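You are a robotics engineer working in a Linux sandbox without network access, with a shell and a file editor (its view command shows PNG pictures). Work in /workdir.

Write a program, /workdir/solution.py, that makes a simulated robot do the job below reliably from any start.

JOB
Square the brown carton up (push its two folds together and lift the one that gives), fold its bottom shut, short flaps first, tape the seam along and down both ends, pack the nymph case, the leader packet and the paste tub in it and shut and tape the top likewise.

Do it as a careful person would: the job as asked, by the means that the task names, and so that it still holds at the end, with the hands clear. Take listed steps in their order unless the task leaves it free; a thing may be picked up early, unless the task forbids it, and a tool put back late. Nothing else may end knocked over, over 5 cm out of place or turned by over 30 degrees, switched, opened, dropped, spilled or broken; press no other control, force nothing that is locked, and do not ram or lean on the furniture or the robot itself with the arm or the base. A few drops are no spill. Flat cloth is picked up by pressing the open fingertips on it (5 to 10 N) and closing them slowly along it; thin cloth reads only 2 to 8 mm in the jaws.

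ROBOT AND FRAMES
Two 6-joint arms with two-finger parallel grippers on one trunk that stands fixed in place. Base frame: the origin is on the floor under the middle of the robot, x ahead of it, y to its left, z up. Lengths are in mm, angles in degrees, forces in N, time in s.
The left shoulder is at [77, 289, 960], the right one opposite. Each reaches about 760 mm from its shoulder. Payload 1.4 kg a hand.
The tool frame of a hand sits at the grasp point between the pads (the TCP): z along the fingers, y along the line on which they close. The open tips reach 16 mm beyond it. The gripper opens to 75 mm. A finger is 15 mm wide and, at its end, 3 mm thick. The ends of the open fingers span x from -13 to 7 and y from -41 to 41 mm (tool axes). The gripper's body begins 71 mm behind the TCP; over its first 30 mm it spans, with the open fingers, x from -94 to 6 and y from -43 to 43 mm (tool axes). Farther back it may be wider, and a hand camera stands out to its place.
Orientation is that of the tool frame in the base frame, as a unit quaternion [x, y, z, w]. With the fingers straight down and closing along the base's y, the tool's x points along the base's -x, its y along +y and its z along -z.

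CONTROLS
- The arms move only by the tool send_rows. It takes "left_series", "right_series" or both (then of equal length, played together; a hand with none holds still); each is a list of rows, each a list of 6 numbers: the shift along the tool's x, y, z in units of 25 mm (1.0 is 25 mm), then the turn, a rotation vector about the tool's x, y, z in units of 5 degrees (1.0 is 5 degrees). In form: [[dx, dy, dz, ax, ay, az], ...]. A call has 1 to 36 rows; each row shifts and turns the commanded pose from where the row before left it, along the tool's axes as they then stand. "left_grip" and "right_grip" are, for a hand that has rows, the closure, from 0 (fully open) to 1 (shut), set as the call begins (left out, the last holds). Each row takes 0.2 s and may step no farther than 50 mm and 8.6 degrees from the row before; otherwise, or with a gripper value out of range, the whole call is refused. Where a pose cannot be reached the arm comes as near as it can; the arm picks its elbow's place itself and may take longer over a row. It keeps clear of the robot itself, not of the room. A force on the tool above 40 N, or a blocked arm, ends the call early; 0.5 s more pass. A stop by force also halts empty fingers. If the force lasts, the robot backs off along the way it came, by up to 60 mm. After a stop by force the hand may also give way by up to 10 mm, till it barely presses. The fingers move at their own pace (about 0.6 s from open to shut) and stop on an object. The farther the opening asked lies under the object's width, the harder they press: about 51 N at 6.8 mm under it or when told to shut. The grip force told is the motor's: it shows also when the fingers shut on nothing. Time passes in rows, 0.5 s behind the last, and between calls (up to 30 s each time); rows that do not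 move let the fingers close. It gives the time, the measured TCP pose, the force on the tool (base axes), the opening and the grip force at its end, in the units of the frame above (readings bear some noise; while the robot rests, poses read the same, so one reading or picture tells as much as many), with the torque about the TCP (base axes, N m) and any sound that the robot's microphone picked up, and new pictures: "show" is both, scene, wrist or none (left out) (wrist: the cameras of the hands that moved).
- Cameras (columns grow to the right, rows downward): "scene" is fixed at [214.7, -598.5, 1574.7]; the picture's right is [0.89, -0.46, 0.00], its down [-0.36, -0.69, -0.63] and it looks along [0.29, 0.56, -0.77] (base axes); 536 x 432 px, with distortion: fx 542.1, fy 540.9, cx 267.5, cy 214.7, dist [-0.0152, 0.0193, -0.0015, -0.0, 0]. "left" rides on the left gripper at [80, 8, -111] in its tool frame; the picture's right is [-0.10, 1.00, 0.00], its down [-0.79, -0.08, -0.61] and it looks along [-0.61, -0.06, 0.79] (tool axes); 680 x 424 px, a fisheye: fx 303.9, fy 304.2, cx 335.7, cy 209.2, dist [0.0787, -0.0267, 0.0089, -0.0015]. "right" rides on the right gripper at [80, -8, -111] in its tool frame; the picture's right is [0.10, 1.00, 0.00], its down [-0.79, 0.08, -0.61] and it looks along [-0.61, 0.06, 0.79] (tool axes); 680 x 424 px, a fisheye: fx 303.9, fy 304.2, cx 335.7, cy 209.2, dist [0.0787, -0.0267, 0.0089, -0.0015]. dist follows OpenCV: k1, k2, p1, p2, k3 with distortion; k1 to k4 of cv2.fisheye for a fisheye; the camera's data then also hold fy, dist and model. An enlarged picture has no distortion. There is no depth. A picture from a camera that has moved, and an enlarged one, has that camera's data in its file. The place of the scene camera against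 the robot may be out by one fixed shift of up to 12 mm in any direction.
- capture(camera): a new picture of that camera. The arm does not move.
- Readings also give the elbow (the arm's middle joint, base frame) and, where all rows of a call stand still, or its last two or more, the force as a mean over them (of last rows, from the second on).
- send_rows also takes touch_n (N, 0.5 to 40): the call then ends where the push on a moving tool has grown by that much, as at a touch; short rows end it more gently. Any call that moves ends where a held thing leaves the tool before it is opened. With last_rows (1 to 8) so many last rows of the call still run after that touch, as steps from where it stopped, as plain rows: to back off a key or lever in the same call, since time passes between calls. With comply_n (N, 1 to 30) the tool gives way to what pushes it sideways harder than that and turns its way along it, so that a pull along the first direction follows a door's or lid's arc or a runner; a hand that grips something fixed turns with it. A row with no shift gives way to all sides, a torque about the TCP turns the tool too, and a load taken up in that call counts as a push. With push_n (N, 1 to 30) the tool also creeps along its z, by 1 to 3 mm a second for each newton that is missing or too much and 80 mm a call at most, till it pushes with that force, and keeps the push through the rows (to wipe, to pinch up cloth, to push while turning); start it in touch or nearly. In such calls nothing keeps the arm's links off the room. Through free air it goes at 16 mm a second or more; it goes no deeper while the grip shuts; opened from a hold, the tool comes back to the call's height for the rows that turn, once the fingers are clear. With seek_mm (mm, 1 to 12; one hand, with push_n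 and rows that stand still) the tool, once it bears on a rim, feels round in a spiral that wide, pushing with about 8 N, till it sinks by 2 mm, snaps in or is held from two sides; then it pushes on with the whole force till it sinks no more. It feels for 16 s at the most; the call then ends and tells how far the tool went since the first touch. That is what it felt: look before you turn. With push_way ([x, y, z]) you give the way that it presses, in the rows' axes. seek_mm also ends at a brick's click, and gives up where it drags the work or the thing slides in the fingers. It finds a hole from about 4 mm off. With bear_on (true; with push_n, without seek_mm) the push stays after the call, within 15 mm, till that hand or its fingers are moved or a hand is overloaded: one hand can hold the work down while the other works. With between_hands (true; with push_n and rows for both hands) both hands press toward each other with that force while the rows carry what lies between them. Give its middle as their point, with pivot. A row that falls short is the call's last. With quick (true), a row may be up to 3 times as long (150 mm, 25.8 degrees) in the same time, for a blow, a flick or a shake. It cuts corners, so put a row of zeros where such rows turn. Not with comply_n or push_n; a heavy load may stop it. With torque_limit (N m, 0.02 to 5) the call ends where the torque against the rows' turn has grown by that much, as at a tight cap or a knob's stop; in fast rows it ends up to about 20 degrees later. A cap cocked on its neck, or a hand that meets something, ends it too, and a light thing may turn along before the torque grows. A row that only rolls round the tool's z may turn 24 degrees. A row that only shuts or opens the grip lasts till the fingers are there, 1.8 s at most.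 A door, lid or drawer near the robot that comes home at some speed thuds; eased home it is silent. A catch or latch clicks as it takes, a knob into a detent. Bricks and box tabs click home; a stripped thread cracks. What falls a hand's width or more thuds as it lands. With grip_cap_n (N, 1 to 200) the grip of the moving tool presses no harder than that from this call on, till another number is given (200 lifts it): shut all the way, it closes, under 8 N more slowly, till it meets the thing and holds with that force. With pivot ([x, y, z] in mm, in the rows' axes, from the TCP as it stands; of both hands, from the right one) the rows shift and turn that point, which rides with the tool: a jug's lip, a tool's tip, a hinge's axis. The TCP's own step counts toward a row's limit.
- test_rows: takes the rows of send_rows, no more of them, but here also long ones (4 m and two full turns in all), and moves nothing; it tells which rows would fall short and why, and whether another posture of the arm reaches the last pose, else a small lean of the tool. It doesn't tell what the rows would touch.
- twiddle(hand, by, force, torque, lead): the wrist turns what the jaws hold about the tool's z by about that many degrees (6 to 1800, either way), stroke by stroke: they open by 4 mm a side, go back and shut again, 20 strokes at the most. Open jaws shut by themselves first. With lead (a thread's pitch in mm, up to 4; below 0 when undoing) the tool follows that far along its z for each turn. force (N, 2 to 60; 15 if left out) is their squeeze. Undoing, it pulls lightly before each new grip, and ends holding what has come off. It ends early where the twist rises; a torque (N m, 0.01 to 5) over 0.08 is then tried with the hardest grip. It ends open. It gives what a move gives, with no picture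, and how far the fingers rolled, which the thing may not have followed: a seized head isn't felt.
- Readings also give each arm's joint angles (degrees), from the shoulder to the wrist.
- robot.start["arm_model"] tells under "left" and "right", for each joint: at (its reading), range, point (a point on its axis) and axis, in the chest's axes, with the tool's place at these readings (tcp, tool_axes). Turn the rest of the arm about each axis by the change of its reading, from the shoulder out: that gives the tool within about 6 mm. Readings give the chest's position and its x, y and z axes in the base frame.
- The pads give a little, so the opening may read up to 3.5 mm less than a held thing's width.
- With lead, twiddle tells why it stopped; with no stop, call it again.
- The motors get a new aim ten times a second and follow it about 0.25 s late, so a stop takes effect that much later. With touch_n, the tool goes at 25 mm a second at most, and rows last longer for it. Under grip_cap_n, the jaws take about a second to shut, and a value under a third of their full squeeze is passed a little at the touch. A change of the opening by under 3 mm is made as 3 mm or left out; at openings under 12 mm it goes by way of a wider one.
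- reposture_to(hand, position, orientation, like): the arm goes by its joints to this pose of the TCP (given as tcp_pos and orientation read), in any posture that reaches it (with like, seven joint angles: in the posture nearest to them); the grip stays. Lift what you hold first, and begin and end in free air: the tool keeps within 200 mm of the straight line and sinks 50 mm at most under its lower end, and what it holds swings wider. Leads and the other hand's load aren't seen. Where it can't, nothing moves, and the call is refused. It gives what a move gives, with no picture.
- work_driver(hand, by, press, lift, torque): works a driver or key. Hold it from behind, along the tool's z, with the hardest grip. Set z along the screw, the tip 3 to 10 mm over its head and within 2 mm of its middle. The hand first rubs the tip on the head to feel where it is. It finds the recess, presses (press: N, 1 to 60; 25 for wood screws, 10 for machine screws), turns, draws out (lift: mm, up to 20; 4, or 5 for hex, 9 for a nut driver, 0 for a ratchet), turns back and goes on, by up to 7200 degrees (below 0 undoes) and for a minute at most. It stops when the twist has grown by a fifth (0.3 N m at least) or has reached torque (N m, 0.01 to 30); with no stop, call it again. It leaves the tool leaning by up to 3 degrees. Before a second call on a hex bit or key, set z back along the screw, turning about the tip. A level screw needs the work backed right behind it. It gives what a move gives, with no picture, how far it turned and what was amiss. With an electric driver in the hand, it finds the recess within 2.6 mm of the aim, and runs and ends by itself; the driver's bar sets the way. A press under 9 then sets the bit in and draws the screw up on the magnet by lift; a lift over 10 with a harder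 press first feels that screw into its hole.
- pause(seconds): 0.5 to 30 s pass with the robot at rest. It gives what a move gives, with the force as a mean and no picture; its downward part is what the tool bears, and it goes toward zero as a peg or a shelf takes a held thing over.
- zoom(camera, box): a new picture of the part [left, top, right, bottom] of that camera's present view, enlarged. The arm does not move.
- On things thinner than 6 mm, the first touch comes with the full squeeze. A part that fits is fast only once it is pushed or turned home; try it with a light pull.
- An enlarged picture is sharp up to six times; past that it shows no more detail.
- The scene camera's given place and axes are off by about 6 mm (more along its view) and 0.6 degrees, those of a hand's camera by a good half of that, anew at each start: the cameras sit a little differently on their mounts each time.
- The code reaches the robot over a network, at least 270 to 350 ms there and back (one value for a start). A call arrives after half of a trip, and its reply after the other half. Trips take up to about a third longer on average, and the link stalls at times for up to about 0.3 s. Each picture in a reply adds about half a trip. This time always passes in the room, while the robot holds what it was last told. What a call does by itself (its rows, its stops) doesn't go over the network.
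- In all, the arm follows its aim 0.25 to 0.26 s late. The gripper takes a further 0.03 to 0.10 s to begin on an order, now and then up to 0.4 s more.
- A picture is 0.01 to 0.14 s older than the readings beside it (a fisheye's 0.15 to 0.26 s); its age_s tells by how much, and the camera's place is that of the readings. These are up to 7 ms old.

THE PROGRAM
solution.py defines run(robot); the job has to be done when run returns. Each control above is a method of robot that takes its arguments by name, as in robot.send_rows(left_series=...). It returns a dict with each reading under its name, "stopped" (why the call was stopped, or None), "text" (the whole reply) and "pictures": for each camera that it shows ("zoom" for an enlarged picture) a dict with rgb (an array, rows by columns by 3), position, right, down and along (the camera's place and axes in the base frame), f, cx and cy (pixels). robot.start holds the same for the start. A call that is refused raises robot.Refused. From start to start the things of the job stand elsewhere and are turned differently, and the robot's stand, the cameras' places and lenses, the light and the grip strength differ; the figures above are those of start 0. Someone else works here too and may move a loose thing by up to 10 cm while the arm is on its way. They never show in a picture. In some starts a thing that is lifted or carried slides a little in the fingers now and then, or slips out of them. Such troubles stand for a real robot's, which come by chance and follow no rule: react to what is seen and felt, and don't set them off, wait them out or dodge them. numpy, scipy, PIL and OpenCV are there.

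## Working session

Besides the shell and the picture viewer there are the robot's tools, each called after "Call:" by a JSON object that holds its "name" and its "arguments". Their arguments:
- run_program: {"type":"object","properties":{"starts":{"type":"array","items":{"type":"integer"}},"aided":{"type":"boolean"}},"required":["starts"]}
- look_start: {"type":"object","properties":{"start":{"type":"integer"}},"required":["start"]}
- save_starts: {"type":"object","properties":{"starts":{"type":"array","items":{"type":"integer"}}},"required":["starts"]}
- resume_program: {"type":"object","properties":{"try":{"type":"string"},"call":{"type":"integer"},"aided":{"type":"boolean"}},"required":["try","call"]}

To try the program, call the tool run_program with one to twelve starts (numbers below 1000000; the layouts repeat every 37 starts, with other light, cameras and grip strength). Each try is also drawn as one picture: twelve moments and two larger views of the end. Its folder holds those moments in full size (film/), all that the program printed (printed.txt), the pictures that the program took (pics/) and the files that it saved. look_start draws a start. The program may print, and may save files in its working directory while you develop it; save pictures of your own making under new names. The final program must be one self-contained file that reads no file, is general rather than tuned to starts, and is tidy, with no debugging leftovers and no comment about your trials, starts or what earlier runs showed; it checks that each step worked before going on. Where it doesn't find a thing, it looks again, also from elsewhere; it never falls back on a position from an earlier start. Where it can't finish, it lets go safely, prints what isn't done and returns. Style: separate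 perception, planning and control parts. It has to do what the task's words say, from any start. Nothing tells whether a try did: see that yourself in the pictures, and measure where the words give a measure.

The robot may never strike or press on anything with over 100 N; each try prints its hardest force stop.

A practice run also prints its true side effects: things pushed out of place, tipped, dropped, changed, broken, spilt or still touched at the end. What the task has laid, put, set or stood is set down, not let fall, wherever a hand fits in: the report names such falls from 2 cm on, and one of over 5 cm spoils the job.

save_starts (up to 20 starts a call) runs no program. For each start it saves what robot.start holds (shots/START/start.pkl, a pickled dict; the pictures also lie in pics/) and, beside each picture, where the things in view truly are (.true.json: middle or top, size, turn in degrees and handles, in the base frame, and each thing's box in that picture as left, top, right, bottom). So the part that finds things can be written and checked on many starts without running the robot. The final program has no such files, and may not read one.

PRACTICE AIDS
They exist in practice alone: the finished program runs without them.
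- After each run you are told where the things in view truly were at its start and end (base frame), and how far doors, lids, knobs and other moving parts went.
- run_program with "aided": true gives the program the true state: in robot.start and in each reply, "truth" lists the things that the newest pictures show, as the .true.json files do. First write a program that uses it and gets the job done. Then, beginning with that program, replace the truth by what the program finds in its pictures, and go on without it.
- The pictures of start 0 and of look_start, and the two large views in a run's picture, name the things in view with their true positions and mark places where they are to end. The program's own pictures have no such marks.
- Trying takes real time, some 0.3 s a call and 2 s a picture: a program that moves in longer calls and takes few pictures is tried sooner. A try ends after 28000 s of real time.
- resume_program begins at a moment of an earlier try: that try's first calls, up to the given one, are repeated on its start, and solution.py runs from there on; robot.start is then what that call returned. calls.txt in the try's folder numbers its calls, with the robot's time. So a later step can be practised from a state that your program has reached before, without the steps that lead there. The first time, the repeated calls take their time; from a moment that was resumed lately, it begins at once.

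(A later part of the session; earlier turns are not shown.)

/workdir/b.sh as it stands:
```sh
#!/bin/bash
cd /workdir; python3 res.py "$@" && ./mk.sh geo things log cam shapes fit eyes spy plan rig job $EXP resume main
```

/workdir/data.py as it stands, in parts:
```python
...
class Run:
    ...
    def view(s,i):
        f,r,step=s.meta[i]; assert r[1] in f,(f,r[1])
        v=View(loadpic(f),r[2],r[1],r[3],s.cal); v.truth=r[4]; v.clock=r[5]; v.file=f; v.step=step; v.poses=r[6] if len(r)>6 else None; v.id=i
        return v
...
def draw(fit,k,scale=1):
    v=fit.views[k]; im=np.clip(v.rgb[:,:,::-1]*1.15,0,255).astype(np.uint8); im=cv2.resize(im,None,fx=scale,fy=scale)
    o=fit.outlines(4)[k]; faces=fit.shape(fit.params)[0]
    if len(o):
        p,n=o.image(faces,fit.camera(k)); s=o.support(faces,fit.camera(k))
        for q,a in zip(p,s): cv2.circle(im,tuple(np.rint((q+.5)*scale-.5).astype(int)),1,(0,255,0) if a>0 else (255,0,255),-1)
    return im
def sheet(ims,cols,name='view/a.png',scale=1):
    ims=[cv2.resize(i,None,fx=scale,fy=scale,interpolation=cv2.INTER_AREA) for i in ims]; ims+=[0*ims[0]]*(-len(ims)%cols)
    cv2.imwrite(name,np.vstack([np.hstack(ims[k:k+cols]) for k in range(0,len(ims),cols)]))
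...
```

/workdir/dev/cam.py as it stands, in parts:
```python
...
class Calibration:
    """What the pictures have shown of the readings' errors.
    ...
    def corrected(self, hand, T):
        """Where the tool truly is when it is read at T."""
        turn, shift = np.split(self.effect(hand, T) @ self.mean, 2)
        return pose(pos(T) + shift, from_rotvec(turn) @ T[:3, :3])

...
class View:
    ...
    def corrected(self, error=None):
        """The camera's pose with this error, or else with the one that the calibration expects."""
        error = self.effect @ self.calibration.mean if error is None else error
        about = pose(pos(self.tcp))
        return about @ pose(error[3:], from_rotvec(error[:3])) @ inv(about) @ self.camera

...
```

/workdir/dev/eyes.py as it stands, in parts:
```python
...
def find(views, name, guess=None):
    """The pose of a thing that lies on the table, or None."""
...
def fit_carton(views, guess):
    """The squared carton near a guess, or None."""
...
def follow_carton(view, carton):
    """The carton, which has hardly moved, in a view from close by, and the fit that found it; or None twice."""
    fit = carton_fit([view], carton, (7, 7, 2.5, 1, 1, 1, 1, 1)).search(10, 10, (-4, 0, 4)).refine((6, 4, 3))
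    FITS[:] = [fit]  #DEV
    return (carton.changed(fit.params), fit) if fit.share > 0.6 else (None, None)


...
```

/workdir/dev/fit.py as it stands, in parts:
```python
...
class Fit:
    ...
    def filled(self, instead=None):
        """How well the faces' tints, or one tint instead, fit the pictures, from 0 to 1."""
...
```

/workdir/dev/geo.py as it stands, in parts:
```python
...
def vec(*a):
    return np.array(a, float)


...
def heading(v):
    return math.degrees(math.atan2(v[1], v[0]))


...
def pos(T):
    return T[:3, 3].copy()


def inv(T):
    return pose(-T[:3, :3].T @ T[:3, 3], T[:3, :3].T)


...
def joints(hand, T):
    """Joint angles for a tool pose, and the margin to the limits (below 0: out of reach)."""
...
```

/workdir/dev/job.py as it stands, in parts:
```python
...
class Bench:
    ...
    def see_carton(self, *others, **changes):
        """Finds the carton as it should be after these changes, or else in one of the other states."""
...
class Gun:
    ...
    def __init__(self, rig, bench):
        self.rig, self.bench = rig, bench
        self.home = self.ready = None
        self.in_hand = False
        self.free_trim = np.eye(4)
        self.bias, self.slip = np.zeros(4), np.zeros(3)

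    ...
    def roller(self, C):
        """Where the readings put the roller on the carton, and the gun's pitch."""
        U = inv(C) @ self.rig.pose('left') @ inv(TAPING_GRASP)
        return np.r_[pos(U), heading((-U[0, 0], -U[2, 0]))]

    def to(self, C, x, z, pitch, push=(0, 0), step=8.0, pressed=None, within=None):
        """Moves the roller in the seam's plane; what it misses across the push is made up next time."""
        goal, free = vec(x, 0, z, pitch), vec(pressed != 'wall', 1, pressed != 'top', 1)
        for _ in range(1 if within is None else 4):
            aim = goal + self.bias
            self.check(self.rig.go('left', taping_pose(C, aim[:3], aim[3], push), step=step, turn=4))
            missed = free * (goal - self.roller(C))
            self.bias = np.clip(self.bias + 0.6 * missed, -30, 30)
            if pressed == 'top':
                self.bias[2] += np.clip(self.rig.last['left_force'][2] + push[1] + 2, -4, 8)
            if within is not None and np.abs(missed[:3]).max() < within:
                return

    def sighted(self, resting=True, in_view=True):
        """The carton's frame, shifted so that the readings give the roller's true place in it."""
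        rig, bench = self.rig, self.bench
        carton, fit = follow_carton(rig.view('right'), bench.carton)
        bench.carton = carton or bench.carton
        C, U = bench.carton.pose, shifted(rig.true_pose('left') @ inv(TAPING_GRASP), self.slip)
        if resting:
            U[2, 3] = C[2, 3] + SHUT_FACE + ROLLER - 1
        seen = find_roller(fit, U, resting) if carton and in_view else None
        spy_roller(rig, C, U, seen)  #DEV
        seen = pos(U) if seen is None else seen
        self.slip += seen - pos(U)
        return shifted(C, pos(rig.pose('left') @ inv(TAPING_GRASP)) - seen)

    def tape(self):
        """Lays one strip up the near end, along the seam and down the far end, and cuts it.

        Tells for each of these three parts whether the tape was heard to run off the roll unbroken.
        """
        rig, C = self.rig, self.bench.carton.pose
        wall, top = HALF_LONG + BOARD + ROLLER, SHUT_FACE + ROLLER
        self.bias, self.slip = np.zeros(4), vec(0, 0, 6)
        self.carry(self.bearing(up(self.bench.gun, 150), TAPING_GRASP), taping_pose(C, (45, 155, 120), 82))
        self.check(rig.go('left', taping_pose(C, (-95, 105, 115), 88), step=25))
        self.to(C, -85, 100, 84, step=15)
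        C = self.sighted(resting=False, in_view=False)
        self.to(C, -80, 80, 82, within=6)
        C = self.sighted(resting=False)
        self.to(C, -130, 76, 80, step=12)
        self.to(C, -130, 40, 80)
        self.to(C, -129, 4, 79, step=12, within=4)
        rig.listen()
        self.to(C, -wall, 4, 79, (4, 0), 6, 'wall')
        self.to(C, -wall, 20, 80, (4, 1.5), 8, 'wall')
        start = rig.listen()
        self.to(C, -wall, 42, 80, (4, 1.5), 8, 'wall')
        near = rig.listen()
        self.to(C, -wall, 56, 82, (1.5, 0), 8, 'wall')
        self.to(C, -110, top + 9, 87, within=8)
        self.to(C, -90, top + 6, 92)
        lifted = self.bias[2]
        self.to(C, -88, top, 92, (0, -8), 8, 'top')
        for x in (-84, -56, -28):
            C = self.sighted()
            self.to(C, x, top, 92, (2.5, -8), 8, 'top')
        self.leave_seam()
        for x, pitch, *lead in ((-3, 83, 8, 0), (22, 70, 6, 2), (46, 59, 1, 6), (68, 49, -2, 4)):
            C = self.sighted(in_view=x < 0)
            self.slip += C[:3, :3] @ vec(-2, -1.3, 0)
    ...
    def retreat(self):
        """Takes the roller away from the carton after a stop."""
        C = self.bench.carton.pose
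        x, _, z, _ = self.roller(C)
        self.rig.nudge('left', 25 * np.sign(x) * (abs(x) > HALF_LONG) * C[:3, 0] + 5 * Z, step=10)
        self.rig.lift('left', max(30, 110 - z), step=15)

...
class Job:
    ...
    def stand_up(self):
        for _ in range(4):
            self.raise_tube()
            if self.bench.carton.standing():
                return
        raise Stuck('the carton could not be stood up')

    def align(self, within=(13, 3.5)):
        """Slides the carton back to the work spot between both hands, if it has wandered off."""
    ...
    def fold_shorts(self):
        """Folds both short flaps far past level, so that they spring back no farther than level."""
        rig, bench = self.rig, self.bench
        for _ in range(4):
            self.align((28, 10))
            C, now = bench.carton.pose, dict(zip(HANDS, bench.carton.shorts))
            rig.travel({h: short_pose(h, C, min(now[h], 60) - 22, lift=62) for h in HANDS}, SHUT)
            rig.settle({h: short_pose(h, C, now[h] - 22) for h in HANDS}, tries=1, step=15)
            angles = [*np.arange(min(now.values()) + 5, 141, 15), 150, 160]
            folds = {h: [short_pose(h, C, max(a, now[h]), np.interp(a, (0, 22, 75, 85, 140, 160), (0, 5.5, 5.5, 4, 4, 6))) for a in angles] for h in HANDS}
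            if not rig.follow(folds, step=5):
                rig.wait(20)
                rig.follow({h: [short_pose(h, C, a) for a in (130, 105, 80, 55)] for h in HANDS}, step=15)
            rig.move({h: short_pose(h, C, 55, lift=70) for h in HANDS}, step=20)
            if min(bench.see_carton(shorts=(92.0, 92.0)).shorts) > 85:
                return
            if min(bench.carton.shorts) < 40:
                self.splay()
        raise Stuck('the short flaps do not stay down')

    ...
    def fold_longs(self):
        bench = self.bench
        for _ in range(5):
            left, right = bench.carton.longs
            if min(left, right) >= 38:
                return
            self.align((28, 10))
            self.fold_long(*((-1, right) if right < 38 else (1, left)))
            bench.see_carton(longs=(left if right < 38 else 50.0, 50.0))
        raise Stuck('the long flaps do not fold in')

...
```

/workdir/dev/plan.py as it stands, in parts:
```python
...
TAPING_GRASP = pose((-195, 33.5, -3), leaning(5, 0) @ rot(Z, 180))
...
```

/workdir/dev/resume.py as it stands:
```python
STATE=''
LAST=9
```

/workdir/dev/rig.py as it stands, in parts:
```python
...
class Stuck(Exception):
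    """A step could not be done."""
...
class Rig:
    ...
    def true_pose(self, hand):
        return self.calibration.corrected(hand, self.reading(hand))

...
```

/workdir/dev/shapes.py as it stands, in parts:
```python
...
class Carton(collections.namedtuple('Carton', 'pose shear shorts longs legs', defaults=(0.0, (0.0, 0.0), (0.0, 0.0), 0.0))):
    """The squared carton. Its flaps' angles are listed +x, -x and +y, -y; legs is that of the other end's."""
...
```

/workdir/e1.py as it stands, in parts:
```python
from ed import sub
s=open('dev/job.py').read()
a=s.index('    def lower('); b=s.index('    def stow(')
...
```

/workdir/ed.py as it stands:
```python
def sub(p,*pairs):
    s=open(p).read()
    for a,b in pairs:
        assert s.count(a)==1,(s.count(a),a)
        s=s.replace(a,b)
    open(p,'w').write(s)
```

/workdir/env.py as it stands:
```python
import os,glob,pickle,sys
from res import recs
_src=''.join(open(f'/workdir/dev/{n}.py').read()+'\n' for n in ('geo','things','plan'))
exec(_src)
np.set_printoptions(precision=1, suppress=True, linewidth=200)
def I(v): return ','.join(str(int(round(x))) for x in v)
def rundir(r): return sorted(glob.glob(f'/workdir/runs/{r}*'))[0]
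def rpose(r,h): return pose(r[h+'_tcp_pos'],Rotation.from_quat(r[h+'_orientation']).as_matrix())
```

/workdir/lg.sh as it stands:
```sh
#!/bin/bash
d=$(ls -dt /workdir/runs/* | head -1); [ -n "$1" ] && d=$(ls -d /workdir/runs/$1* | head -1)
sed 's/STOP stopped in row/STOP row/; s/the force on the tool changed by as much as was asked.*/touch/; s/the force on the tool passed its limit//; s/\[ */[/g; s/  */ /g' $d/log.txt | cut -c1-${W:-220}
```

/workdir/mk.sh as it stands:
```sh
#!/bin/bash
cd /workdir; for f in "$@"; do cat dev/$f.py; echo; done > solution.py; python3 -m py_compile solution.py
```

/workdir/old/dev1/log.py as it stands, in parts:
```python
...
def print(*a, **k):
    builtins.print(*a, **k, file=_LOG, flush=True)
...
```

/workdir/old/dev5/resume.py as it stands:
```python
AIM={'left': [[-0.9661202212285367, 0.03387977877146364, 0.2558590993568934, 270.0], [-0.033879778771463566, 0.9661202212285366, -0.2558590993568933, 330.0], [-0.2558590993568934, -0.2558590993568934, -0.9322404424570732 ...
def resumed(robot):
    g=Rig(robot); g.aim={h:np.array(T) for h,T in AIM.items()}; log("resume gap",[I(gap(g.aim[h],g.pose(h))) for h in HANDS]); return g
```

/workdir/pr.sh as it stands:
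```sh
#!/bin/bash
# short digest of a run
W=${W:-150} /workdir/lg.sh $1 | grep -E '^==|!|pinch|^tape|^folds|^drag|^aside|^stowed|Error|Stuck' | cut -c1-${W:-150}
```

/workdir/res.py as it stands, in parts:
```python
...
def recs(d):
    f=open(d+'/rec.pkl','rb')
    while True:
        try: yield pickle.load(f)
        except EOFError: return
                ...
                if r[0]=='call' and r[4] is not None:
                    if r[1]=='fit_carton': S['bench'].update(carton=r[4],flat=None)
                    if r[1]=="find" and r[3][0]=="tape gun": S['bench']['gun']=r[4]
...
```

```bash
cd /workdir; W=170 ./lg.sh | grep -E '^ >|^==|!|tape|pinch|folds' | tail -70
```

```text
#202 meet_folds r 423,-138,743 d1,1,0 r1,0,0 F-1,0,-1 w0 m53 touch 
#203 meet_folds r 427,-138,755 d5,1,-2 r1,-1,0 F0,0,-1 w0 m53 
#204 meet_folds l 429,247,745 d2,-1,-1 r-1,-1,0 F0,0,0 w0 m50 r 425,-135,754 d2,0,1 r1,-1,0 F1,0,1 w0 m53 
#206 meet_folds l 429,243,743 d1,-1,-2 r-1,-1,0 F-3,0,1 w0 m51 r 424,-131,752 d2,0,2 r1,-1,0 F-3,-1,2 w0 m53 
#207 meet_folds l 430,239,743 d3,-1,-2 r-1,-1,0 F0,1,1 w0 m51 r 424,-127,751 d2,0,2 r1,-1,0 F-2,0,1 w0 m53 
#209 meet_folds l 428,233,742 d2,5,-4 r1,0,0 F2,8,3 w0 m53 r 424,-121,748 d2,-7,-2 r-1,-1,1 F-3,-4,3 w0 m53 
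#214 open_folds l 431,229,744 d8,38,-30 r13,-5,-3 F4,19,3 w0 m40 r 431,-114,774 d6,-34,-29 r-11,-3,0 F0,-18,1 w0 m41 
#216 open_folds l 431,231,743 d7,23,-18 r8,-3,-1 F2,14,2 w0 m46 r 430,-108,802 d6,-20,-16 r-6,-2,0 F2,-12,2 w0 m44 
folds 327 325
#218 open_folds l 432,235,742 d6,10,-8 r3,-2,0 F3,8,4 w0 m51 r 427,-88,830 d4,-16,-8 r-3,-2,0 F0,-11,5 w0 m55 
#220 open_folds r 427,-55,860 d3,-14,-1 r-2,-1,0 F2,-14,16 w0 m53 
folds 327 297
#301 open_folds l 430,245,755 d4,-1,-7 r0,0,1 F0,0,-1 w0 m47 r 427,-92,871 d5,0,-4 r0,-1,-1 F3,2,-1 w0 m48 
#302 open_folds l 436,260,926 d9,0,-7 r-1,-2,0 F0,0,-1 w0 m16 r 428,-145,929 d6,3,-4 r0,-1,-1 F0,1,-2 w0 m32 
 > fit_carton v27 422,97,802 yaw85 sh-2 S1,-1 L0,1 err -4,1 -0 f0,1,-1,0,1 [1037 0.97 0.98]
== 2 stand it bottom up
pinch 2.8
 > fit_carton v29 374,39,846 yaw47 sh10 S-1,1 L1,-7 err -2,1 1 f1,-1,1,1,-2 [1194 0.96 0.97]
== 3 lay the tape gun ready
 > find v31 tape g 596,369,759 yaw0 err 0,3 0 [562 0.96 0.57]
 > find v32 tape g 596,370,759 yaw0 err 0,4 0 [573 0.97 0.59]
 > find v33 tape g 599,366,759 yaw0 err 3,1 0 [918 0.98 0.75]
 > find v34 tape g 466,274,759 yaw-60 err -3,-2 1 [702 0.97 0.62]
== 4 shut and tape the bottom
 > fit_carton v35 377,40,846 yaw44 sh3 S41,0 L-1,-2 err -1,2 -0 f0,1,0,0,3 [1174 0.99 0.97]
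 > fit_carton v37 388,46,846 yaw41 sh7 S40,37 L0,-8 err -3,1 1 f1,1,3,1,-1 [1146 0.96 0.98]
 > fit_carton v39 391,44,846 yaw37 sh4 S107,107 L-1,-10 err -2,0 1 f1,1,1,0,-3 [1159 0.97 0.97]
 > fit_carton v41 399,34,846 yaw37 sh3 S101,101 L0,51 err 0,-3 0 f0,3,4,1,1 [1114 0.92 0.97]
 > fit_carton v43 402,35,846 yaw37 sh3 S100,100 L48,51 err -1,0 1 f1,3,3,1,1 [1100 0.89 0.96]
 > fit_carton v45 379,42,846 yaw35 sh3 S100,99 L48,51 err -1,1 1 f0,3,3,2,1 [1049 0.92 0.96]
 > find v47 tape g 468,277,759 yaw-60 err -2,1 1 [718 0.96 0.61]
 > fit_carton v48 384,33,846 yaw34 sh2 S108,102 L90,85 err -1,-1 0 f0,0,0,0,0 [1327 0.95 0.96]
 > find v50 tape g 472,277,759 yaw-60 err 2,1 1 [943 0.97 0.84]
#620 tape l 197,49,1171 d-30,3,-14 r6,3,-2 F-1,0,-3 w22 m41 
 > follow v51 384,34,846 yaw34 sh2 S108,102 L91,85 err -1,-1 0 f-1,0,0,0,0 [868 0.98 0.98]
 > roller pred -104,6,117 seen - true -98,-7,109 [868 0.98 0.98]
 > follow v52 383,34,846 yaw34 sh2 S108,102 L91,85 err -1,-1 0 f0,0,0,1,0 [676 0.84 0.94]
 > roller pred -81,1,83 seen -78,-8,80 true -76,-12,75 [241 0.84 0.36]
 > follow v53 385,34,846 yaw35 sh2 S108,102 L92,85 err -3,-2 0 f0,0,0,1,0 [848 0.97 0.98]
 > roller pred -113,40,60 seen - true -113,39,14 [99 0.58 0.10]
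 > follow v54 385,34,846 yaw35 sh2 S108,102 L92,85 err -2,-1 0 f0,0,0,2,1 [857 0.98 0.97]
 > roller pred -113,29,60 seen -107,29,61 true -113,29,-42 [125 0.83 0.27]
 > follow v55 391,36,846 yaw35 sh2 S108,102 L93,85 err -4,-2 0 f0,0,0,2,1 [873 0.98 0.98]
 > roller pred -101,23,60 seen -107,27,62 true -106,24,-102 [122 0.80 0.67]
 ! tilt 29
 > follow v56 None! [-171 0.29 0.56]
 > roller pred -10,-35,60 seen - true -5,-46,-101 [-171 0.29 0.56]
 ! tilt 35
 > follow v57 None! [-200 0.18 0.55]
 > roller pred 19,-1,60 seen - true 21,-11,-102 [-200 0.18 0.55]
 ! tilt 73
 > follow v58 None! [-308 0.18 0.32]
 > roller pred 65,3,60 seen - true 72,-4,-102 [-308 0.18 0.32]
 ! tilt 74
 > follow v59 None! [-288 0.13 0.27]
 > roller pred 71,0,60 seen - true 79,-7,-102 [-288 0.13 0.27]
 ! tilt 78
 > follow v60 None! [-95 0.25 0.32]
 > roller pred 72,8,60 seen - true 80,-2,-102 [-95 0.25 0.32]
#679 to l 499,153,921 d-24,3,1 r1,0,1 F-2,2,6 w22 m3 !STOP row 4 (left hand): at 46 N (the readings are from after the 
#702 tape_seam r 401,-23,1002 d6,3,0 r1,0,-1 F0,1,0 w0 m10 
 ! tilt 95
 > fit_carton v61 None! [-92 0.35 0.19] [61 0.48 0.21]
 ! tilt 95
 > fit_carton v63 None! [109 0.49 0.26] [247 0.61 0.26]
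 ! tilt 95
 > fit_carton v65 None! [-303 0.29 0.37] [32 0.44 0.42]
 ! tilt 95
 > fit_carton v71 None! [-600 0.23 0.36] [-52 0.38 0.60]
!! .close_end()
```

```bash
cd /workdir && W=170 ./lg.sh | awk '/^#6(0[5-9]|[1-5])/||/roller/' | sed -n 1,45p | cut -c1-200; grep -n "620 tape" runs/083*/log.txt | cut -c1-400
```

```text
#65 carry r 343,-514,804 d11,6,-3 r-1,-1,-1 F-2,1,0 w45 m42 
#605 take l 405,463,757 d1,1,1 r0,0,1 F-1,0,1 w75 m31 
#606 take l 404,463,756 d1,1,0 r0,0,0 F-3,-2,3 w22 m31 
#610 carry l 405,468,903 d-5,11,-10 r3,2,0 F2,0,-6 w22 m27 
#617 carry l 311,183,1172 d-19,4,-3 r1,2,1 F0,0,-4 w22 m28 
#620 tape l 197,49,1171 d-30,3,-14 r6,3,-2 F-1,0,-3 w22 m41 
#622 to l 283,-22,1154 d-23,5,-18 r6,3,1 F-1,1,-6 w22 m51 
 > roller pred -104,6,117 seen - true -98,-7,109 [868 0.98 0.98]
#625 to l 306,-8,1127 d-23,4,-12 r5,2,1 F-2,0,-2 w22 m44 
#626 to l 311,-8,1121 d-23,4,-12 r5,2,0 F0,1,-2 w22 m44 
 > roller pred -81,1,83 seen -78,-8,80 true -76,-12,75 [241 0.84 0.36]
#629 to l 265,-30,1120 d-25,1,-12 r6,1,-1 F1,-2,-3 w22 m41 
#630 to l 269,-24,1081 d-23,4,-13 r6,2,0 F0,-1,-2 w22 m33 
#632 to l 273,-23,1044 d-23,5,-14 r6,2,0 F-1,0,-3 w22 m27 
#634 to l 283,-17,1045 d-39,-6,-16 r2,8,-3 F-6,-1,-5 w22 m27 
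#636 to l 284,-19,1073 d-37,-7,-13 r1,7,-4 F-3,-2,-6 w22 m30 rip
#638 to l 280,-11,1090 d-37,-7,-11 r1,7,-4 F-3,-3,-7 w22 m32 rip
#639 to l 274,-12,1097 d-27,-2,-4 r3,2,-1 F0,-1,-5 w22 m33 
#641 to l 260,-18,1107 d-25,0,-8 r4,2,0 F0,0,-7 w22 m35 
#642 to l 260,-21,1103 d-29,-1,-9 r3,4,-1 F-2,-1,-3 w22 m35 
#644 to l 255,-17,1059 d-31,-4,-2 r1,4,-2 F-1,-1,-4 w22 m34 
 > roller pred -113,40,60 seen - true -113,39,14 [99 0.58 0.10]
#647 to l 263,-36,1002 d-45,-9,-13 r0,10,-4 F-5,-2,-2 w22 m29 
 > roller pred -113,29,60 seen -107,29,61 true -113,29,-42 [125 0.83 0.27]
#650 to l 278,-32,941 d-46,-11,-14 r-1,12,-3 F-7,-3,-1 w22 m22 snap
 > roller pred -101,23,60 seen -107,27,62 true -106,24,-102 [122 0.80 0.67]
#654 to l 314,-33,934 d-39,-28,47 r-12,3,-6 F-9,-5,9 w22 m11 
#656 leave_seam r 425,81,931 d8,5,6 r2,-1,-1 F-2,-1,3 w0 m32 
#658 leave_seam r 487,-2,945 d9,11,14 r4,-1,-1 F-3,0,3 w0 m24 
 > roller pred -10,-35,60 seen - true -5,-46,-101 [-171 0.29 0.56]
 > roller pred 19,-1,60 seen - true 21,-11,-102 [-200 0.18 0.55]
 > roller pred 65,3,60 seen - true 72,-4,-102 [-308 0.18 0.32]
 > roller pred 71,0,60 seen - true 79,-7,-102 [-288 0.13 0.27]
 > roller pred 72,8,60 seen - true 80,-2,-102 [-95 0.25 0.32]
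238:#620 tape l 197,49,1171 d-30,3,-14 r6,3,-2 F-1,0,-3 w22 m41   
```

```bash
cd /workdir && export OMP_NUM_THREADS=1 && cat > rp.py <<'E'
# roller path from the record: rp.py RUN T0 T1
from data import *
d=rundir(sys.argv[1]); cal=Calibration(); C=None
for r in recs(d):
    if r[0]=='state': cal.mean=r[1]['cal'][0]
    if r[0]=='call' and r[1] in('fit_carton','follow') and r[4] is not None: C=r[4][0]
    if r[0]=='move' and float(sys.argv[2])<=r[2]['clock']<=float(sys.argv[3]) and r[3] in('to','tape','carry'):
        T=rpose(r[2],'left'); f=lambda T:I(pos(inv(C)@T@inv(TAPING_GRASP)))
        U=inv(C)@T@inv(TAPING_GRASP)
        print(round(r[2]['clock']),r[3],'sent',f(r[1]['left']),'read',f(T),'cal',f(cal.corrected('left',T)),'pitch',round(heading((-U[0,0],-U[2,0]))),'F',I(C[:3,:3].T@r[2]['left_force']),'q',I(r[2]['left_joint angles']),r[2].get('heard',''))
print(cal.mean[:13])
E
python3 rp.py 083 615 655; echo; python3 - <<'E'
from env import *
for n in ('081_start0','079_start3'):
  d=rundir(n); C=None;k=0
  for r in recs(d):
    if r[0]=='call' and r[1] in('fit_carton',) and r[4] is not None: C=r[4][0]
    if r[0]=='move' and r[3] in('to',) and k<15:
        k+=1;T=rpose(r[2],'left'); f=lambda T:I(pos(inv(C)@T@inv(TAPING_GRASP)))
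        if k>6: print(round(r[2]['clock']),r[3],'sent',f(r[1]['left']),'read',f(T),'F',I(C[:3,:3].T@r[2]['left_force']),r[2].get('heard',''))
E
```

```text
617 carry sent 46,150,131 read 39,158,120 cal 32,162,127 pitch 82 F 0,0,-4 q -5,-36,0,126,11,29,-1 
620 tape sent -103,83,142 read -107,111,119 cal -123,112,127 pitch 88 F 0,1,-3 q 59,-48,0,131,12,90,2 
622 to sent -91,-22,129 read -87,6,102 cal -101,7,110 pitch 85 F -1,1,-6 q 51,-24,0,125,-6,86,5 
625 to sent -71,-23,95 read -68,3,73 cal -81,4,82 pitch 83 F -1,1,-2 q 44,-22,0,131,-14,78,6 
626 to sent -68,-25,90 read -66,0,68 cal -79,2,76 pitch 82 F 0,0,-2 q 44,-21,0,132,-15,77,7 
629 to sent -125,-18,88 read -122,5,67 cal -137,7,75 pitch 80 F 0,-2,-3 q 53,-24,0,134,-16,86,10 
630 to sent -122,-16,50 read -116,11,28 cal -131,12,36 pitch 80 F -1,-1,-2 q 53,-23,0,142,-24,86,10 
632 to sent -121,-18,14 read -116,10,-10 cal -130,12,-1 pitch 79 F -1,1,-3 q 52,-19,0,148,-34,85,11 
634 to sent -61,-21,18 read -101,6,-8 cal -115,8,0 pitch 80 F -5,2,-5 q 49,-18,0,148,-36,82,9 
636 to sent -61,-26,44 read -99,-6,19 cal -113,-4,28 pitch 81 F -4,0,-6 q 49,-20,0,146,-34,82,9 rip
638 to sent -61,-18,59 read -98,1,37 cal -112,3,46 pitch 80 F -4,-1,-7 q 48,-24,0,144,-29,81,9 rip
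639 to sent -90,-6,57 read -98,6,44 cal -112,8,52 pitch 82 F 0,-1,-5 q 50,-26,0,143,-25,84,8 
641 to sent -101,-4,72 read -104,13,54 cal -119,14,62 pitch 85 F 0,0,-7 q 54,-27,0,140,-20,88,5 
642 to sent -76,-7,72 read -92,12,52 cal -107,13,60 pitch 89 F -2,0,-3 q 55,-27,0,140,-20,88,1 
644 to sent -79,33,20 read -98,47,9 cal -113,47,16 pitch 87 F -1,0,-4 q 55,-25,0,142,-15,87,2 
647 to sent -45,13,-19 read -97,39,-45 cal -112,39,-39 pitch 89 F -5,1,-2 q 56,-14,0,146,-27,89,1 
650 to sent -25,10,-78 read -85,34,-106 cal -99,34,-101 pitch 89 F -7,1,-1 q 53,-1,0,153,-48,86,1 snap
654 to sent 5,6,-144 read -59,-40,-115 cal -72,-38,-107 pitch 90 F -10,1,9 q 46,20,0,155,-85,77,0 
[-0.3  0.2 -0.2 -1.9 -2.6  1.2 -1.8  0.1  0.7  0.4  1.3  0.3 -1.2]

561 to sent -64,-39,91 read -114,-20,55 F -6,-1,-6 rip
562 to sent -96,-26,87 read -113,-12,66 F 0,-2,-5 
564 to sent -109,-24,99 read -120,-11,77 F 0,-1,-7 
565 to sent -85,-25,100 read -102,-11,77 F 0,-2,-2 
568 to sent -104,14,43 read -99,-6,66 F -2,2,8 
570 to sent -71,6,49 read -72,-11,66 F 0,2,4 rip
572 to sent -53,2,49 read -43,-15,66 F -2,2,4 rip
574 to sent -35,-2,47 read -22,-18,66 F -2,3,4 rip
581 to sent -2,-3,53 read 6,-17,65 F -2,2,4 rip
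645 to sent -94,-40,35 read -131,-14,18 F -3,-2,-3 rip
646 to sent -96,-45,59 read -131,-20,42 F -5,-1,-6 
648 to sent -96,-39,75 read -126,-19,64 F -3,1,-5 rip
649 to sent -123,-27,75 read -129,-5,64 F -1,-1,-5 
651 to sent -134,-30,93 read -138,-6,79 F 0,1,-7 
652 to sent -109,-31,91 read -125,-5,76 F 0,1,-3 
654 to sent -104,3,45 read -115,-6,66 F -1,1,3 rip
657 to sent -70,9,39 read -78,-4,64 F 0,0,5 rip
659 to sent -60,7,33 read -53,-9,64 F -1,1,7 rip
```

```bash
cd /workdir && python3 - <<'E'
from ed import sub
sub('dev/job.py',
('''        self.to(C, -110, top + 9, 87, within=8)
        self.to(C, -90, top + 6, 92)
''','''        self.to(C, -110, top + 13, 87, within=6)
        self.to(C, -89, top + 11, 92, within=5)
'''),
('''            if pressed == 'top':
                self.bias[2]''','''            if pressed == 'top':
                if self.roller(C)[2] < z - 18:
                    raise Stuck('the roller has run off the carton')
                self.bias[2]'''),
("vec(0, 0, 6)\n","vec(0, 0, 3)\n"),
('''        bench.carton = carton or bench.carton
        C, U =''','''        if carton is None and self.blind:
            raise Stuck('the carton has not stayed in place')
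        bench.carton, self.blind = carton or bench.carton, carton is None
        C, U ='''),
("        self.in_hand = False\n        self.free_trim","        self.in_hand = self.blind = False\n        self.free_trim"),
("        self.bias, self.slip = np.zeros(4), vec(0, 0, 3)\n","        self.bias, self.slip, self.blind = np.zeros(4), vec(0, 0, 3), False\n"),
("        x, _, z, _ = self.roller(C)\n","        x, _, z = pos(inv(C) @ self.rig.true_pose('left') @ inv(TAPING_GRASP))\n"),
('''        for _ in range(4):
            self.align((28, 10))
            C, now =''','''        for _ in range(5):
            if min(bench.carton.shorts) > 85:
                return
            self.align((28, 10))
            C, now ='''),
('''            if min(bench.see_carton(shorts=(92.0, 92.0)).shorts) > 85:
                return
            if min(bench.carton.shorts) < 40:
''','''            if min(bench.see_carton(shorts=(98.0, 98.0)).shorts) < 40:
'''))
E
grep -n "fit_carton v45" -B4 runs/083*/log.txt | cut -c1-80; ./b.sh 083 4@580 9
```

```text
216-#562 align l 331,105,877 d-7,9,-14 r3,3,2 F-3,6,-1 w0 m35 r 414,-34,872 d20,
217-#564 align l 317,101,879 d-13,8,-13 r3,3,0 F-3,6,0 w0 m32 r 409,-33,873 d20,
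218-#567 align l 302,149,994 d11,2,-3 r0,-1,2 F0,-1,-1 w0 m45 r 447,-71,993 d6,5
219-#571 watch l 304,181,1066 d7,-4,-6 r-1,-1,2 F-1,0,-2 w75 m14 r 299,-90,1066 
220:  > fit_carton v45 379,42,846 yaw35 sh3 S100,99 L48,51 err -1,1 1 f0,3,3,2,1Traceback (most recent call last):
  File "/workdir/res.py", line 19, in <module>
    S['sent']=r[1]
    ^
NameError: name 'S' is not defined
```

```bash
cd /workdir && sed -i "s/^        if t:$/        if t:\n            S=dict(bench={})/; s/if r\[1\]=='fit_carton'/if r[1] in('fit_carton','follow')/" res.py && ./b.sh 083 4@571 9
```

```text
083_start10 ['228', '571.2', 's', 'send_rows']
```

Call:
{"name": "resume_program", "arguments": {"try": "083_start10", "call": 228, "aided": true}}

```text
start 10: the program ran to its end; ended at 1122 s after 287 calls; force stops 0; side effects: none; picture: runs/084_start10/film.png
truly, at the start (base frame, mm): nymph case middle [603.0, -208.0, 743.0], turned 153.0 degrees; brown carton inside top [395.0, 180.0, 803.0], turned -90.0 degrees; leader packet middle [381.0, -120.0, 744.0], turned 108.0 degrees; paste tub middle [294.0, -128.0, 746.0], turned -130.0 degrees; brown carton left bottom flap middle [358.0, 210.0, 738.0], turned to 0.0 degrees (shut 90.0, open 0.0); brown carton front bottom flap middle [354.0, 180.0, 732.0], turned to 0.0 degrees (shut 90.0, open 0.0); brown carton left wall middle [435.0, 210.0, 738.0], turned to 2.0 degrees (shut 90.0, open 0.0); brown carton back bottom flap middle [354.0, 40.0, 741.0], turned to 0.0 degrees (shut 90.0, open 0.0); brown carton back wall middle [435.0, 40.0, 741.0], turned to 178.0 degrees (shut 90.0, open 0.0); brown carton left top flap middle [512.0, 210.0, 738.0], turned to 0.0 degrees (shut 90.0, open 0.0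); brown carton front top flap middle [516.0, 180.0, 732.0], turned to 0.0 degrees (shut 90.0, open 0.0); red tape gun middle [454.0, 415.0, 759.0], turned 0.0 degrees; brown carton back top flap middle [516.0, 40.0, 741.0], turned to 0.0 degrees (shut 90.0, open 0.0); scrap tray middle [460.0, -355.0, 741.0], turned -87.0 degrees; carton leaflet middle [699.0, 110.0, 863.0], turned -90.0 degrees
truly, at the end (base frame, mm): brown carton middle [349.0, 104.0, 846.0], turned -145.0 degrees; nymph case middle [326.0, -326.0, 743.0], turned 172.0 degrees; brown carton inside top [390.0, 45.0, 886.0], turned -145.0 degrees; leader packet middle [361.0, -428.0, 744.0], turned -26.0 degrees; paste tub middle [334.0, -517.0, 746.0], turned 161.0 degrees; red tape gun middle [449.0, 416.0, 759.0], turned -60.0 degrees; brown carton front bottom flap middle [369.0, 75.0, 892.0], turned to 90.6 degrees (shut 90.0, open 0.0); scrap tray middle [460.0, -355.0, 741.0], turned -87.0 degrees; spool nut middle [460.0, -555.0, 775.0], turned -90.0 degrees; brown carton left bottom flap middle [441.0, 82.0, 884.0], turned to 97.6 degrees (shut 90.0, open 0.0); reel spool middle [460.0, -555.0, 759.0], turned -130.0 degrees; brown carton left wall middle [471.0, 101.0, 846.0], turned to 87.5 degrees (shut 90.0, open 0.0); brown carton front top flap middle [349.0, 104.0, 765.0], turned to 1.0 degrees (shut 90.0, open 0.0); reel frame middle [466.0, -555.0, 754.0], turned -90.0 degrees; brown carton right wall middle [303.0, -14.0, 846.0], turned to 87.5 degrees (shut 90.0, open 0.0); brown carton right bottom flap middle [333.0, 5.0, 884.0], turned to 97.4 degrees (shut 90.0, open 0.0)
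truly, parts that move: brown carton left bottom flap turns from 90 (shut) to 0 (open) degrees: 0 at the start, 0 to 161.1 on the way, 97.6 at the end; brown carton front bottom flap turns from 90 (shut) to 0 (open) degrees: 0 at the start, -4.2 to 90.6 on the way, 90.6 at the end; brown carton left wall turns from 90 (shut) to 0 (open) degrees: 2 at the start, 2 to 135 on the way, 87.5 at the end; brown carton back bottom flap turns from 90 (shut) to 0 (open) degrees: 0 at the start, -21.6 to 90.6 on the way, 90.6 at the end; brown carton back wall turns from 90 (shut) to 0 (open) degrees: 178 at the start, 45 to 178 on the way, 92.5 at the end; brown carton left top flap turns from 90 (shut) to 0 (open) degrees: 0 at the start, 0 to 2.6 on the way, 0.7 at the end; brown carton front top flap turns from 90 (shut) to 0 (open) degrees: 0 at the start, -2.8 to 6.1 on the way, 1 at the end; brown carton back top flap turns from 90 (shut) to 0 (open) degrees: 0 at the start, -3.3 to 11.1 on the way, 0.1 at the end
failed shut and tape the bottom the tape does not hold the seam
```

```bash
cd /workdir; W=170 ./lg.sh | grep -E '^ >|^==|!|^tape|pinch|folds' | head -32;  ./pr.sh | tail -12
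```

```text
== 4 shut and tape the bottom
 > find v0 tape g 466,275,759 yaw-60 err -2,-1 1 [718 0.97 0.62]
 > fit_carton v1 383,34,846 yaw34 sh2 S96,96 L90,85 err -1,-2 0 f-1,0,0,-1,0 [1306 0.95 0.96]
 > find v3 tape g 470,276,759 yaw-60 err 1,0 1 [965 0.97 0.84]
 > follow v4 383,34,846 yaw34 sh2 S96,96 L90,85 err -1,-2 -0 f-1,0,0,0,0 [862 0.98 0.98]
 > roller pred -100,7,114 seen - true -95,-6,108 [862 0.98 0.98]
 > follow v5 383,35,846 yaw34 sh1 S96,96 L91,84 err 0,-1 -0 f-1,0,0,0,0 [724 0.89 0.97]
 > roller pred -83,1,83 seen -80,-8,83 true -78,-11,78 [247 0.84 0.40]
 > follow v6 383,34,846 yaw35 sh2 S96,96 L91,86 err -3,0 -0 f-1,0,0,0,-3 [679 0.85 0.98]
 > roller pred -84,2,60 seen -84,4,61 true -81,1,60 [269 0.91 0.45]
 > follow v7 384,33,846 yaw35 sh2 S96,96 L91,86 err -3,-1 0 f0,0,0,0,-3 [622 0.79 0.95]
 > roller pred -72,2,60 seen -71,3,62 true -69,0,59 [256 0.72 0.34]
 > follow v8 384,34,846 yaw35 sh2 S96,96 L91,87 err -3,0 0 f-1,0,0,1,-2 [499 0.68 0.85]
 > roller pred -39,1,60 seen - true -36,-1,60 [219 0.65 0.28]
 > follow v9 384,35,846 yaw35 sh2 S96,96 L91,87 err -3,1 0 f0,0,0,1,-2 [512 0.87 0.98]
 > roller pred -18,1,60 seen - true -15,1,60 [63 0.52 0.48]
 > follow v10 383,38,846 yaw35 sh2 S96,96 L91,87 err -2,2 1 f0,0,0,1,-2 [491 0.86 0.97]
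 > roller pred 10,-1,60 seen - true 15,-1,61 [491 0.86 0.97]
 > follow v11 382,39,846 yaw35 sh2 S96,96 L91,87 err -2,2 1 f-1,0,0,1,-2 [460 0.79 0.95]
 > roller pred 36,-4,60 seen - true 41,-1,60 [460 0.79 0.95]
 > follow v12 380,42,846 yaw35 sh2 S96,96 L91,88 err -2,2 1 f-1,0,0,1,-1 [350 0.65 0.94]
 > roller pred 45,-2,60 seen - true 49,-1,61 [350 0.65 0.94]
 > follow v13 378,44,846 yaw35 sh2 S96,96 L91,88 err -3,1 0 f0,0,0,1,-1 [379 0.85 0.88]
 > roller pred 55,3,60 seen 62,11,59 true 59,7,61 [233 0.71 0.77]
 > follow v14 378,44,846 yaw35 sh2 S96,96 L91,88 err -3,2 0 f0,0,0,1,-1 [397 0.85 0.89]
 > roller pred 75,10,60 seen 74,11,61 true 72,7,61 [269 0.77 0.81]
tape rip | rip | ripripripripriprip, ripripriprip | ripriprip | rip 63
 > fit_carton v15 381,40,846 yaw35 sh3 S96,96 L88,86 err -1,0 1 f1,0,0,-3,-4 [732 0.73 0.92]
tape seen [100. 100. 0.] ['113,116', '86,99', '0,1']
 > find v18 tape g 462,276,759 yaw-61 err 0,1 0 [687 0.96 0.61]
 > fit_carton v19 None! true 382,40,846 yaw35 sh2 S98,97 L91,90 [710 0.69 0.87] [710 0.69 0.87]
 > fit_carton v21 389,34,846 yaw35 sh3 S96,96 L88,86 err 0,0 1 f1,0,0,-3,-5 [757 0.73 0.92]
tape rip | rip | ripripripripriprip, ripripriprip | ripriprip | rip 63
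tape seen [100. 100. 0.] ['113,116', '86,99', '0,1']
 > fit_carton v19 None! true 382,40,846 yaw35 sh2 S98,97 L91,90 [710 0.69 0.87] [710 0.69 0.87]
tape seen [100. 100. 0.] ['102,112', '86,99', '0,2']
tape riprip | | ripripripriprip, ripripripriprip | ripriprip | riprip 63
tape seen [100. 100. 0.] ['101,114', '85,98', '1,1']
 > follow v53 None! true 386,44,846 yaw34 sh2 S98,96 L91,90 [388 0.60 0.91]
tape rip | | ripripripriprip, ripripriprip | ripriprip | ripriprip 63
tape seen [100. 100. 0.] ['111,117', '87,100', '1,3']
!! Traceback (most recent call last):
 raise Stuck('the tape does not hold the seam')
<run_path>.Stuck: the tape does not hold the seam
```

```bash
cd /workdir && export OMP_NUM_THREADS=1 && cat > tv.py <<'E'
from data import *
R=Run(sys.argv[1]); ims=[]
for c in [c for c in R.calls if c[0]=='tape_seen'][:int(sys.argv[2])]:
    for i in c[1][-2:]: ims.append(np.clip(R.view(i).rgb[:300,100:580,::-1]*1.2,0,255).astype(np.uint8))
sheet(ims,2)
E
python3 tv.py 084 2; python3 rp.py 084 675 715 | cut -c1-110
```

```text
678 to sent 108,-5,30 read 81,-3,52 cal 74,13,56 pitch 37 F -3,1,4 q -3,27,0,104,-38,29,50 rip
680 to sent 127,-12,29 read 98,-10,52 cal 91,6,56 pitch 37 F -4,1,5 q -4,31,0,98,-36,28,50 rip
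682 to sent 110,-5,48 read 106,-9,53 cal 99,8,57 pitch 30 F -3,1,0 q -5,38,0,91,-34,26,55 
683 to sent 128,-9,24 read 105,-9,51 cal 99,8,56 pitch 29 F -2,2,8 q -5,39,0,89,-32,26,56 
684 to sent 146,-13,14 read 107,-10,51 cal 100,6,55 pitch 30 F 1,-1,6 q -5,39,0,88,-30,26,54 
686 to sent 147,-16,14 read 107,-14,49 cal 100,2,53 pitch 36 F 3,1,10 q -4,35,0,92,-30,27,48 
687 to sent 147,-17,14 read 107,-14,49 cal 101,1,53 pitch 37 F 3,1,10 q -3,34,0,92,-30,27,47 
689 to sent 89,-3,29 read 79,-9,51 cal 72,6,55 pitch 35 F 2,-1,7 q -2,31,0,97,-30,27,48 rip
690 to sent 91,-6,9 read 57,-5,48 cal 51,11,53 pitch 30 F 2,0,11 q -1,32,0,99,-31,27,51 rip
692 to sent 89,-13,-8 read 36,-5,42 cal 30,11,47 pitch 30 F 4,-1,12 q 1,30,0,103,-32,28,51 rip
694 to sent 86,-22,-13 read 20,-17,37 cal 13,-3,42 pitch 41 F 3,0,17 q 5,21,0,112,-36,32,43 rip
696 to sent 90,-26,-20 read 20,-35,32 cal 13,-23,37 pitch 55 F 1,5,24 q 10,12,0,121,-43,39,34 
698 to sent 94,-17,-23 read 41,-43,29 cal 32,-34,35 pitch 67 F 1,6,25 q 13,5,0,129,-49,44,26 
700 to sent 172,-6,-4 read 170,-4,-11 cal 162,0,-4 pitch 88 F -2,2,-3 q 6,8,0,127,-40,42,-1 rip, snap
702 to sent 148,-9,89 read 152,-6,80 cal 144,-1,86 pitch 82 F 0,-1,-6 q 6,2,0,110,-17,41,3 
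704 tape sent 148,-9,89 read 147,-3,77 cal 139,2,84 pitch 81 F 0,0,-6 q 6,2,0,110,-16,41,4 
711 carry sent 199,128,109 read 198,131,97 cal 209,135,107 pitch -3 F -4,0,-6 q -33,23,0,87,69,84,84 
[-0.3  0.2 -0.2 -1.9 -2.6  1.2 -1.8  0.1  0.7  0.4  1.3  0.3 -1.2]
```

View /workdir/view/a.png

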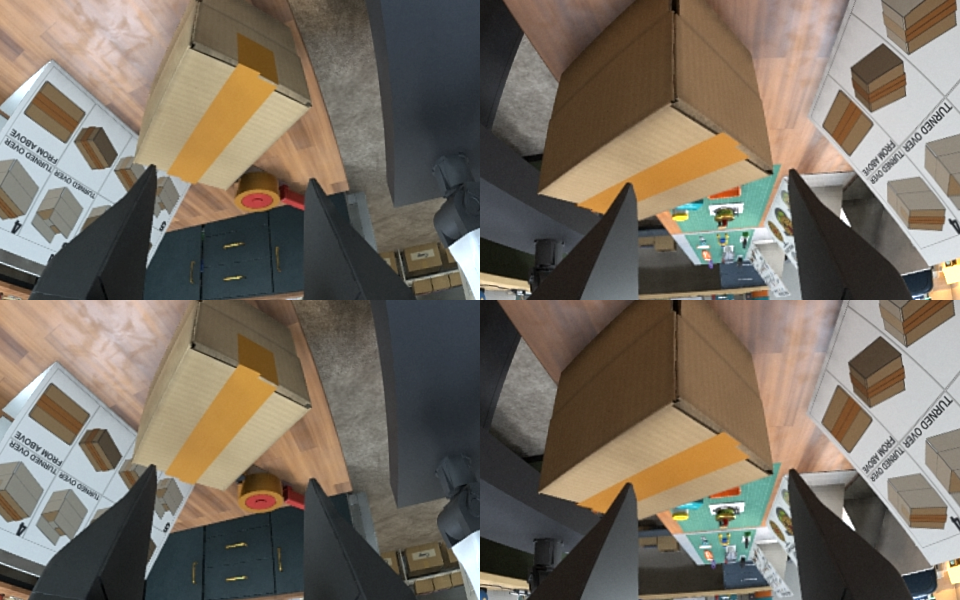

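```bash
cd /workdir && W=190 ./lg.sh | awk '/^#6(7[3-9]|8)/'; python3 - <<'E'
from env import *
for n,t0,t1 in (('084',678,688),):
  for r in recs(rundir(n)):
    if r[0]=='move' and t0<=r[2]['clock']<=t1: print(round(r[2]['clock']),I(joints('left',r[1]['left'])[0]),round(joints('left',r[1]['left'])[1]),I(r[2]['left_joint angles']),I(r[2]['left_elbow']),[k for k in r[2] if len(k)>22],I(r[2]['left_moment']*np.array(10)))
E
cp runs/084*/pics/$(ls runs/084*/pics | grep right | grep png | sed -n 13p) view/a.png; ls runs/084*/pics | grep png | sed -n 14,26p
```

```text
#673 steady r 384,0,933 d0,3,2 r1,1,0 F3,2,0 w0 m29 
#675 steady r 384,-7,910 d0,12,18 r5,2,0 F1,-2,13 w0 m31 
#678 to l 540,174,1047 d-26,-2,9 r-3,6,-1 F-3,-1,4 w22 m28 rip
#680 to l 559,179,1046 d-27,-2,9 r-3,6,-1 F-4,-1,5 w22 m28 rip
#682 to l 580,190,1031 d-19,1,4 r0,1,1 F-3,-1,0 w22 m24 
#683 to l 584,189,1025 d-23,0,11 r-3,7,0 F-3,0,8 w22 m24 
#684 to l 585,187,1027 d-25,-1,8 r-6,11,0 F1,0,6 w22 m25 
#686 to l 574,176,1042 d-26,-1,13 r-5,10,0 F2,2,10 w22 m26 
#687 to l 573,174,1044 d-25,-1,13 r-5,10,0 F2,2,10 w22 m27 
#689 to l 554,161,1041 d-17,2,14 r-2,3,2 F2,0,7 w22 m25 rip
680 -4,31,99,-36,30,42 28 -4,31,0,98,-36,28,50 216,311,1186 ["left joints allow a turn about the tool's z of"] -7,8,0
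682 -5,37,91,-32,26,53 24 -5,38,0,91,-34,26,55 241,317,1169 ["left joints allow a turn about the tool's z of"] -1,2,1
683 -5,39,90,-33,26,47 24 -5,39,0,89,-32,26,56 247,317,1164 ["left joints allow a turn about the tool's z of"] -6,10,0
684 -5,38,89,-30,27,41 25 -5,39,0,88,-30,26,54 247,316,1164 ["left joints allow a turn about the tool's z of"] -9,12,1
686 -3,34,93,-30,28,36 26 -4,35,0,92,-30,27,48 230,311,1177 ["left joints allow a turn about the tool's z of"] -6,14,-2
687 -3,33,94,-30,29,35 27 -3,34,0,92,-30,27,47 228,310,1179 ["left joints allow a turn about the tool's z of"] -6,14,-1
329_right.png
331_right.png
355_left.png
356_right.png
358_left.png
360_left.png
365_left.png
366_right.png
369_left.png
370_right.png
372_left.png
382_left.png
383_right.png
```

```bash
cd /workdir && export OMP_NUM_THREADS=1 && cat > fv.py <<'E'
# fv.py RUN view-id... : redo the fit of these calls and draw it
from data import *
R=Run(sys.argv[1]); ims=[]
S=[r[1] for r in recs(R.dir) if r[0]=='state']
for a in sys.argv[2:]:
  for fn,ids,args,res,step in R.calls:
    if ids[0]==int(a) and fn in('fit_carton','follow','find'):
        s=[s for s in S if s['k']<=max(step,S[0]['k'])]
        if s and (step or S[0]['k']>1): R.cal.mean,R.cal.covariance=s[-1]['cal']
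        vs=[R.view(i) for i in ids]
        K=fit_carton(vs,Carton(*args[0])) if fn=='fit_carton' else follow_carton(vs[0],Carton(*args[0]))[0] if fn=='follow' else find(vs,*args)
        f=FITS[0]; print(a,fn,K is not None,I(f.params),[f'{f.score:.0f} {f.share:.2f} {f.filled():.2f}' for f in FITS])
        ims+=[draw(f,k)[:330,60:620] for k in sorted({0,len(f.views)-1})]; break
sheet(ims,2)
E
python3 fv.py 084 19 53
```

```text
19 fit_carton True 380,39,-1,2,83,84,83,89 ['767 0.76 0.87']
53 follow False 385,42,0,2,84,84,91,84 ['367 0.57 0.91']
```

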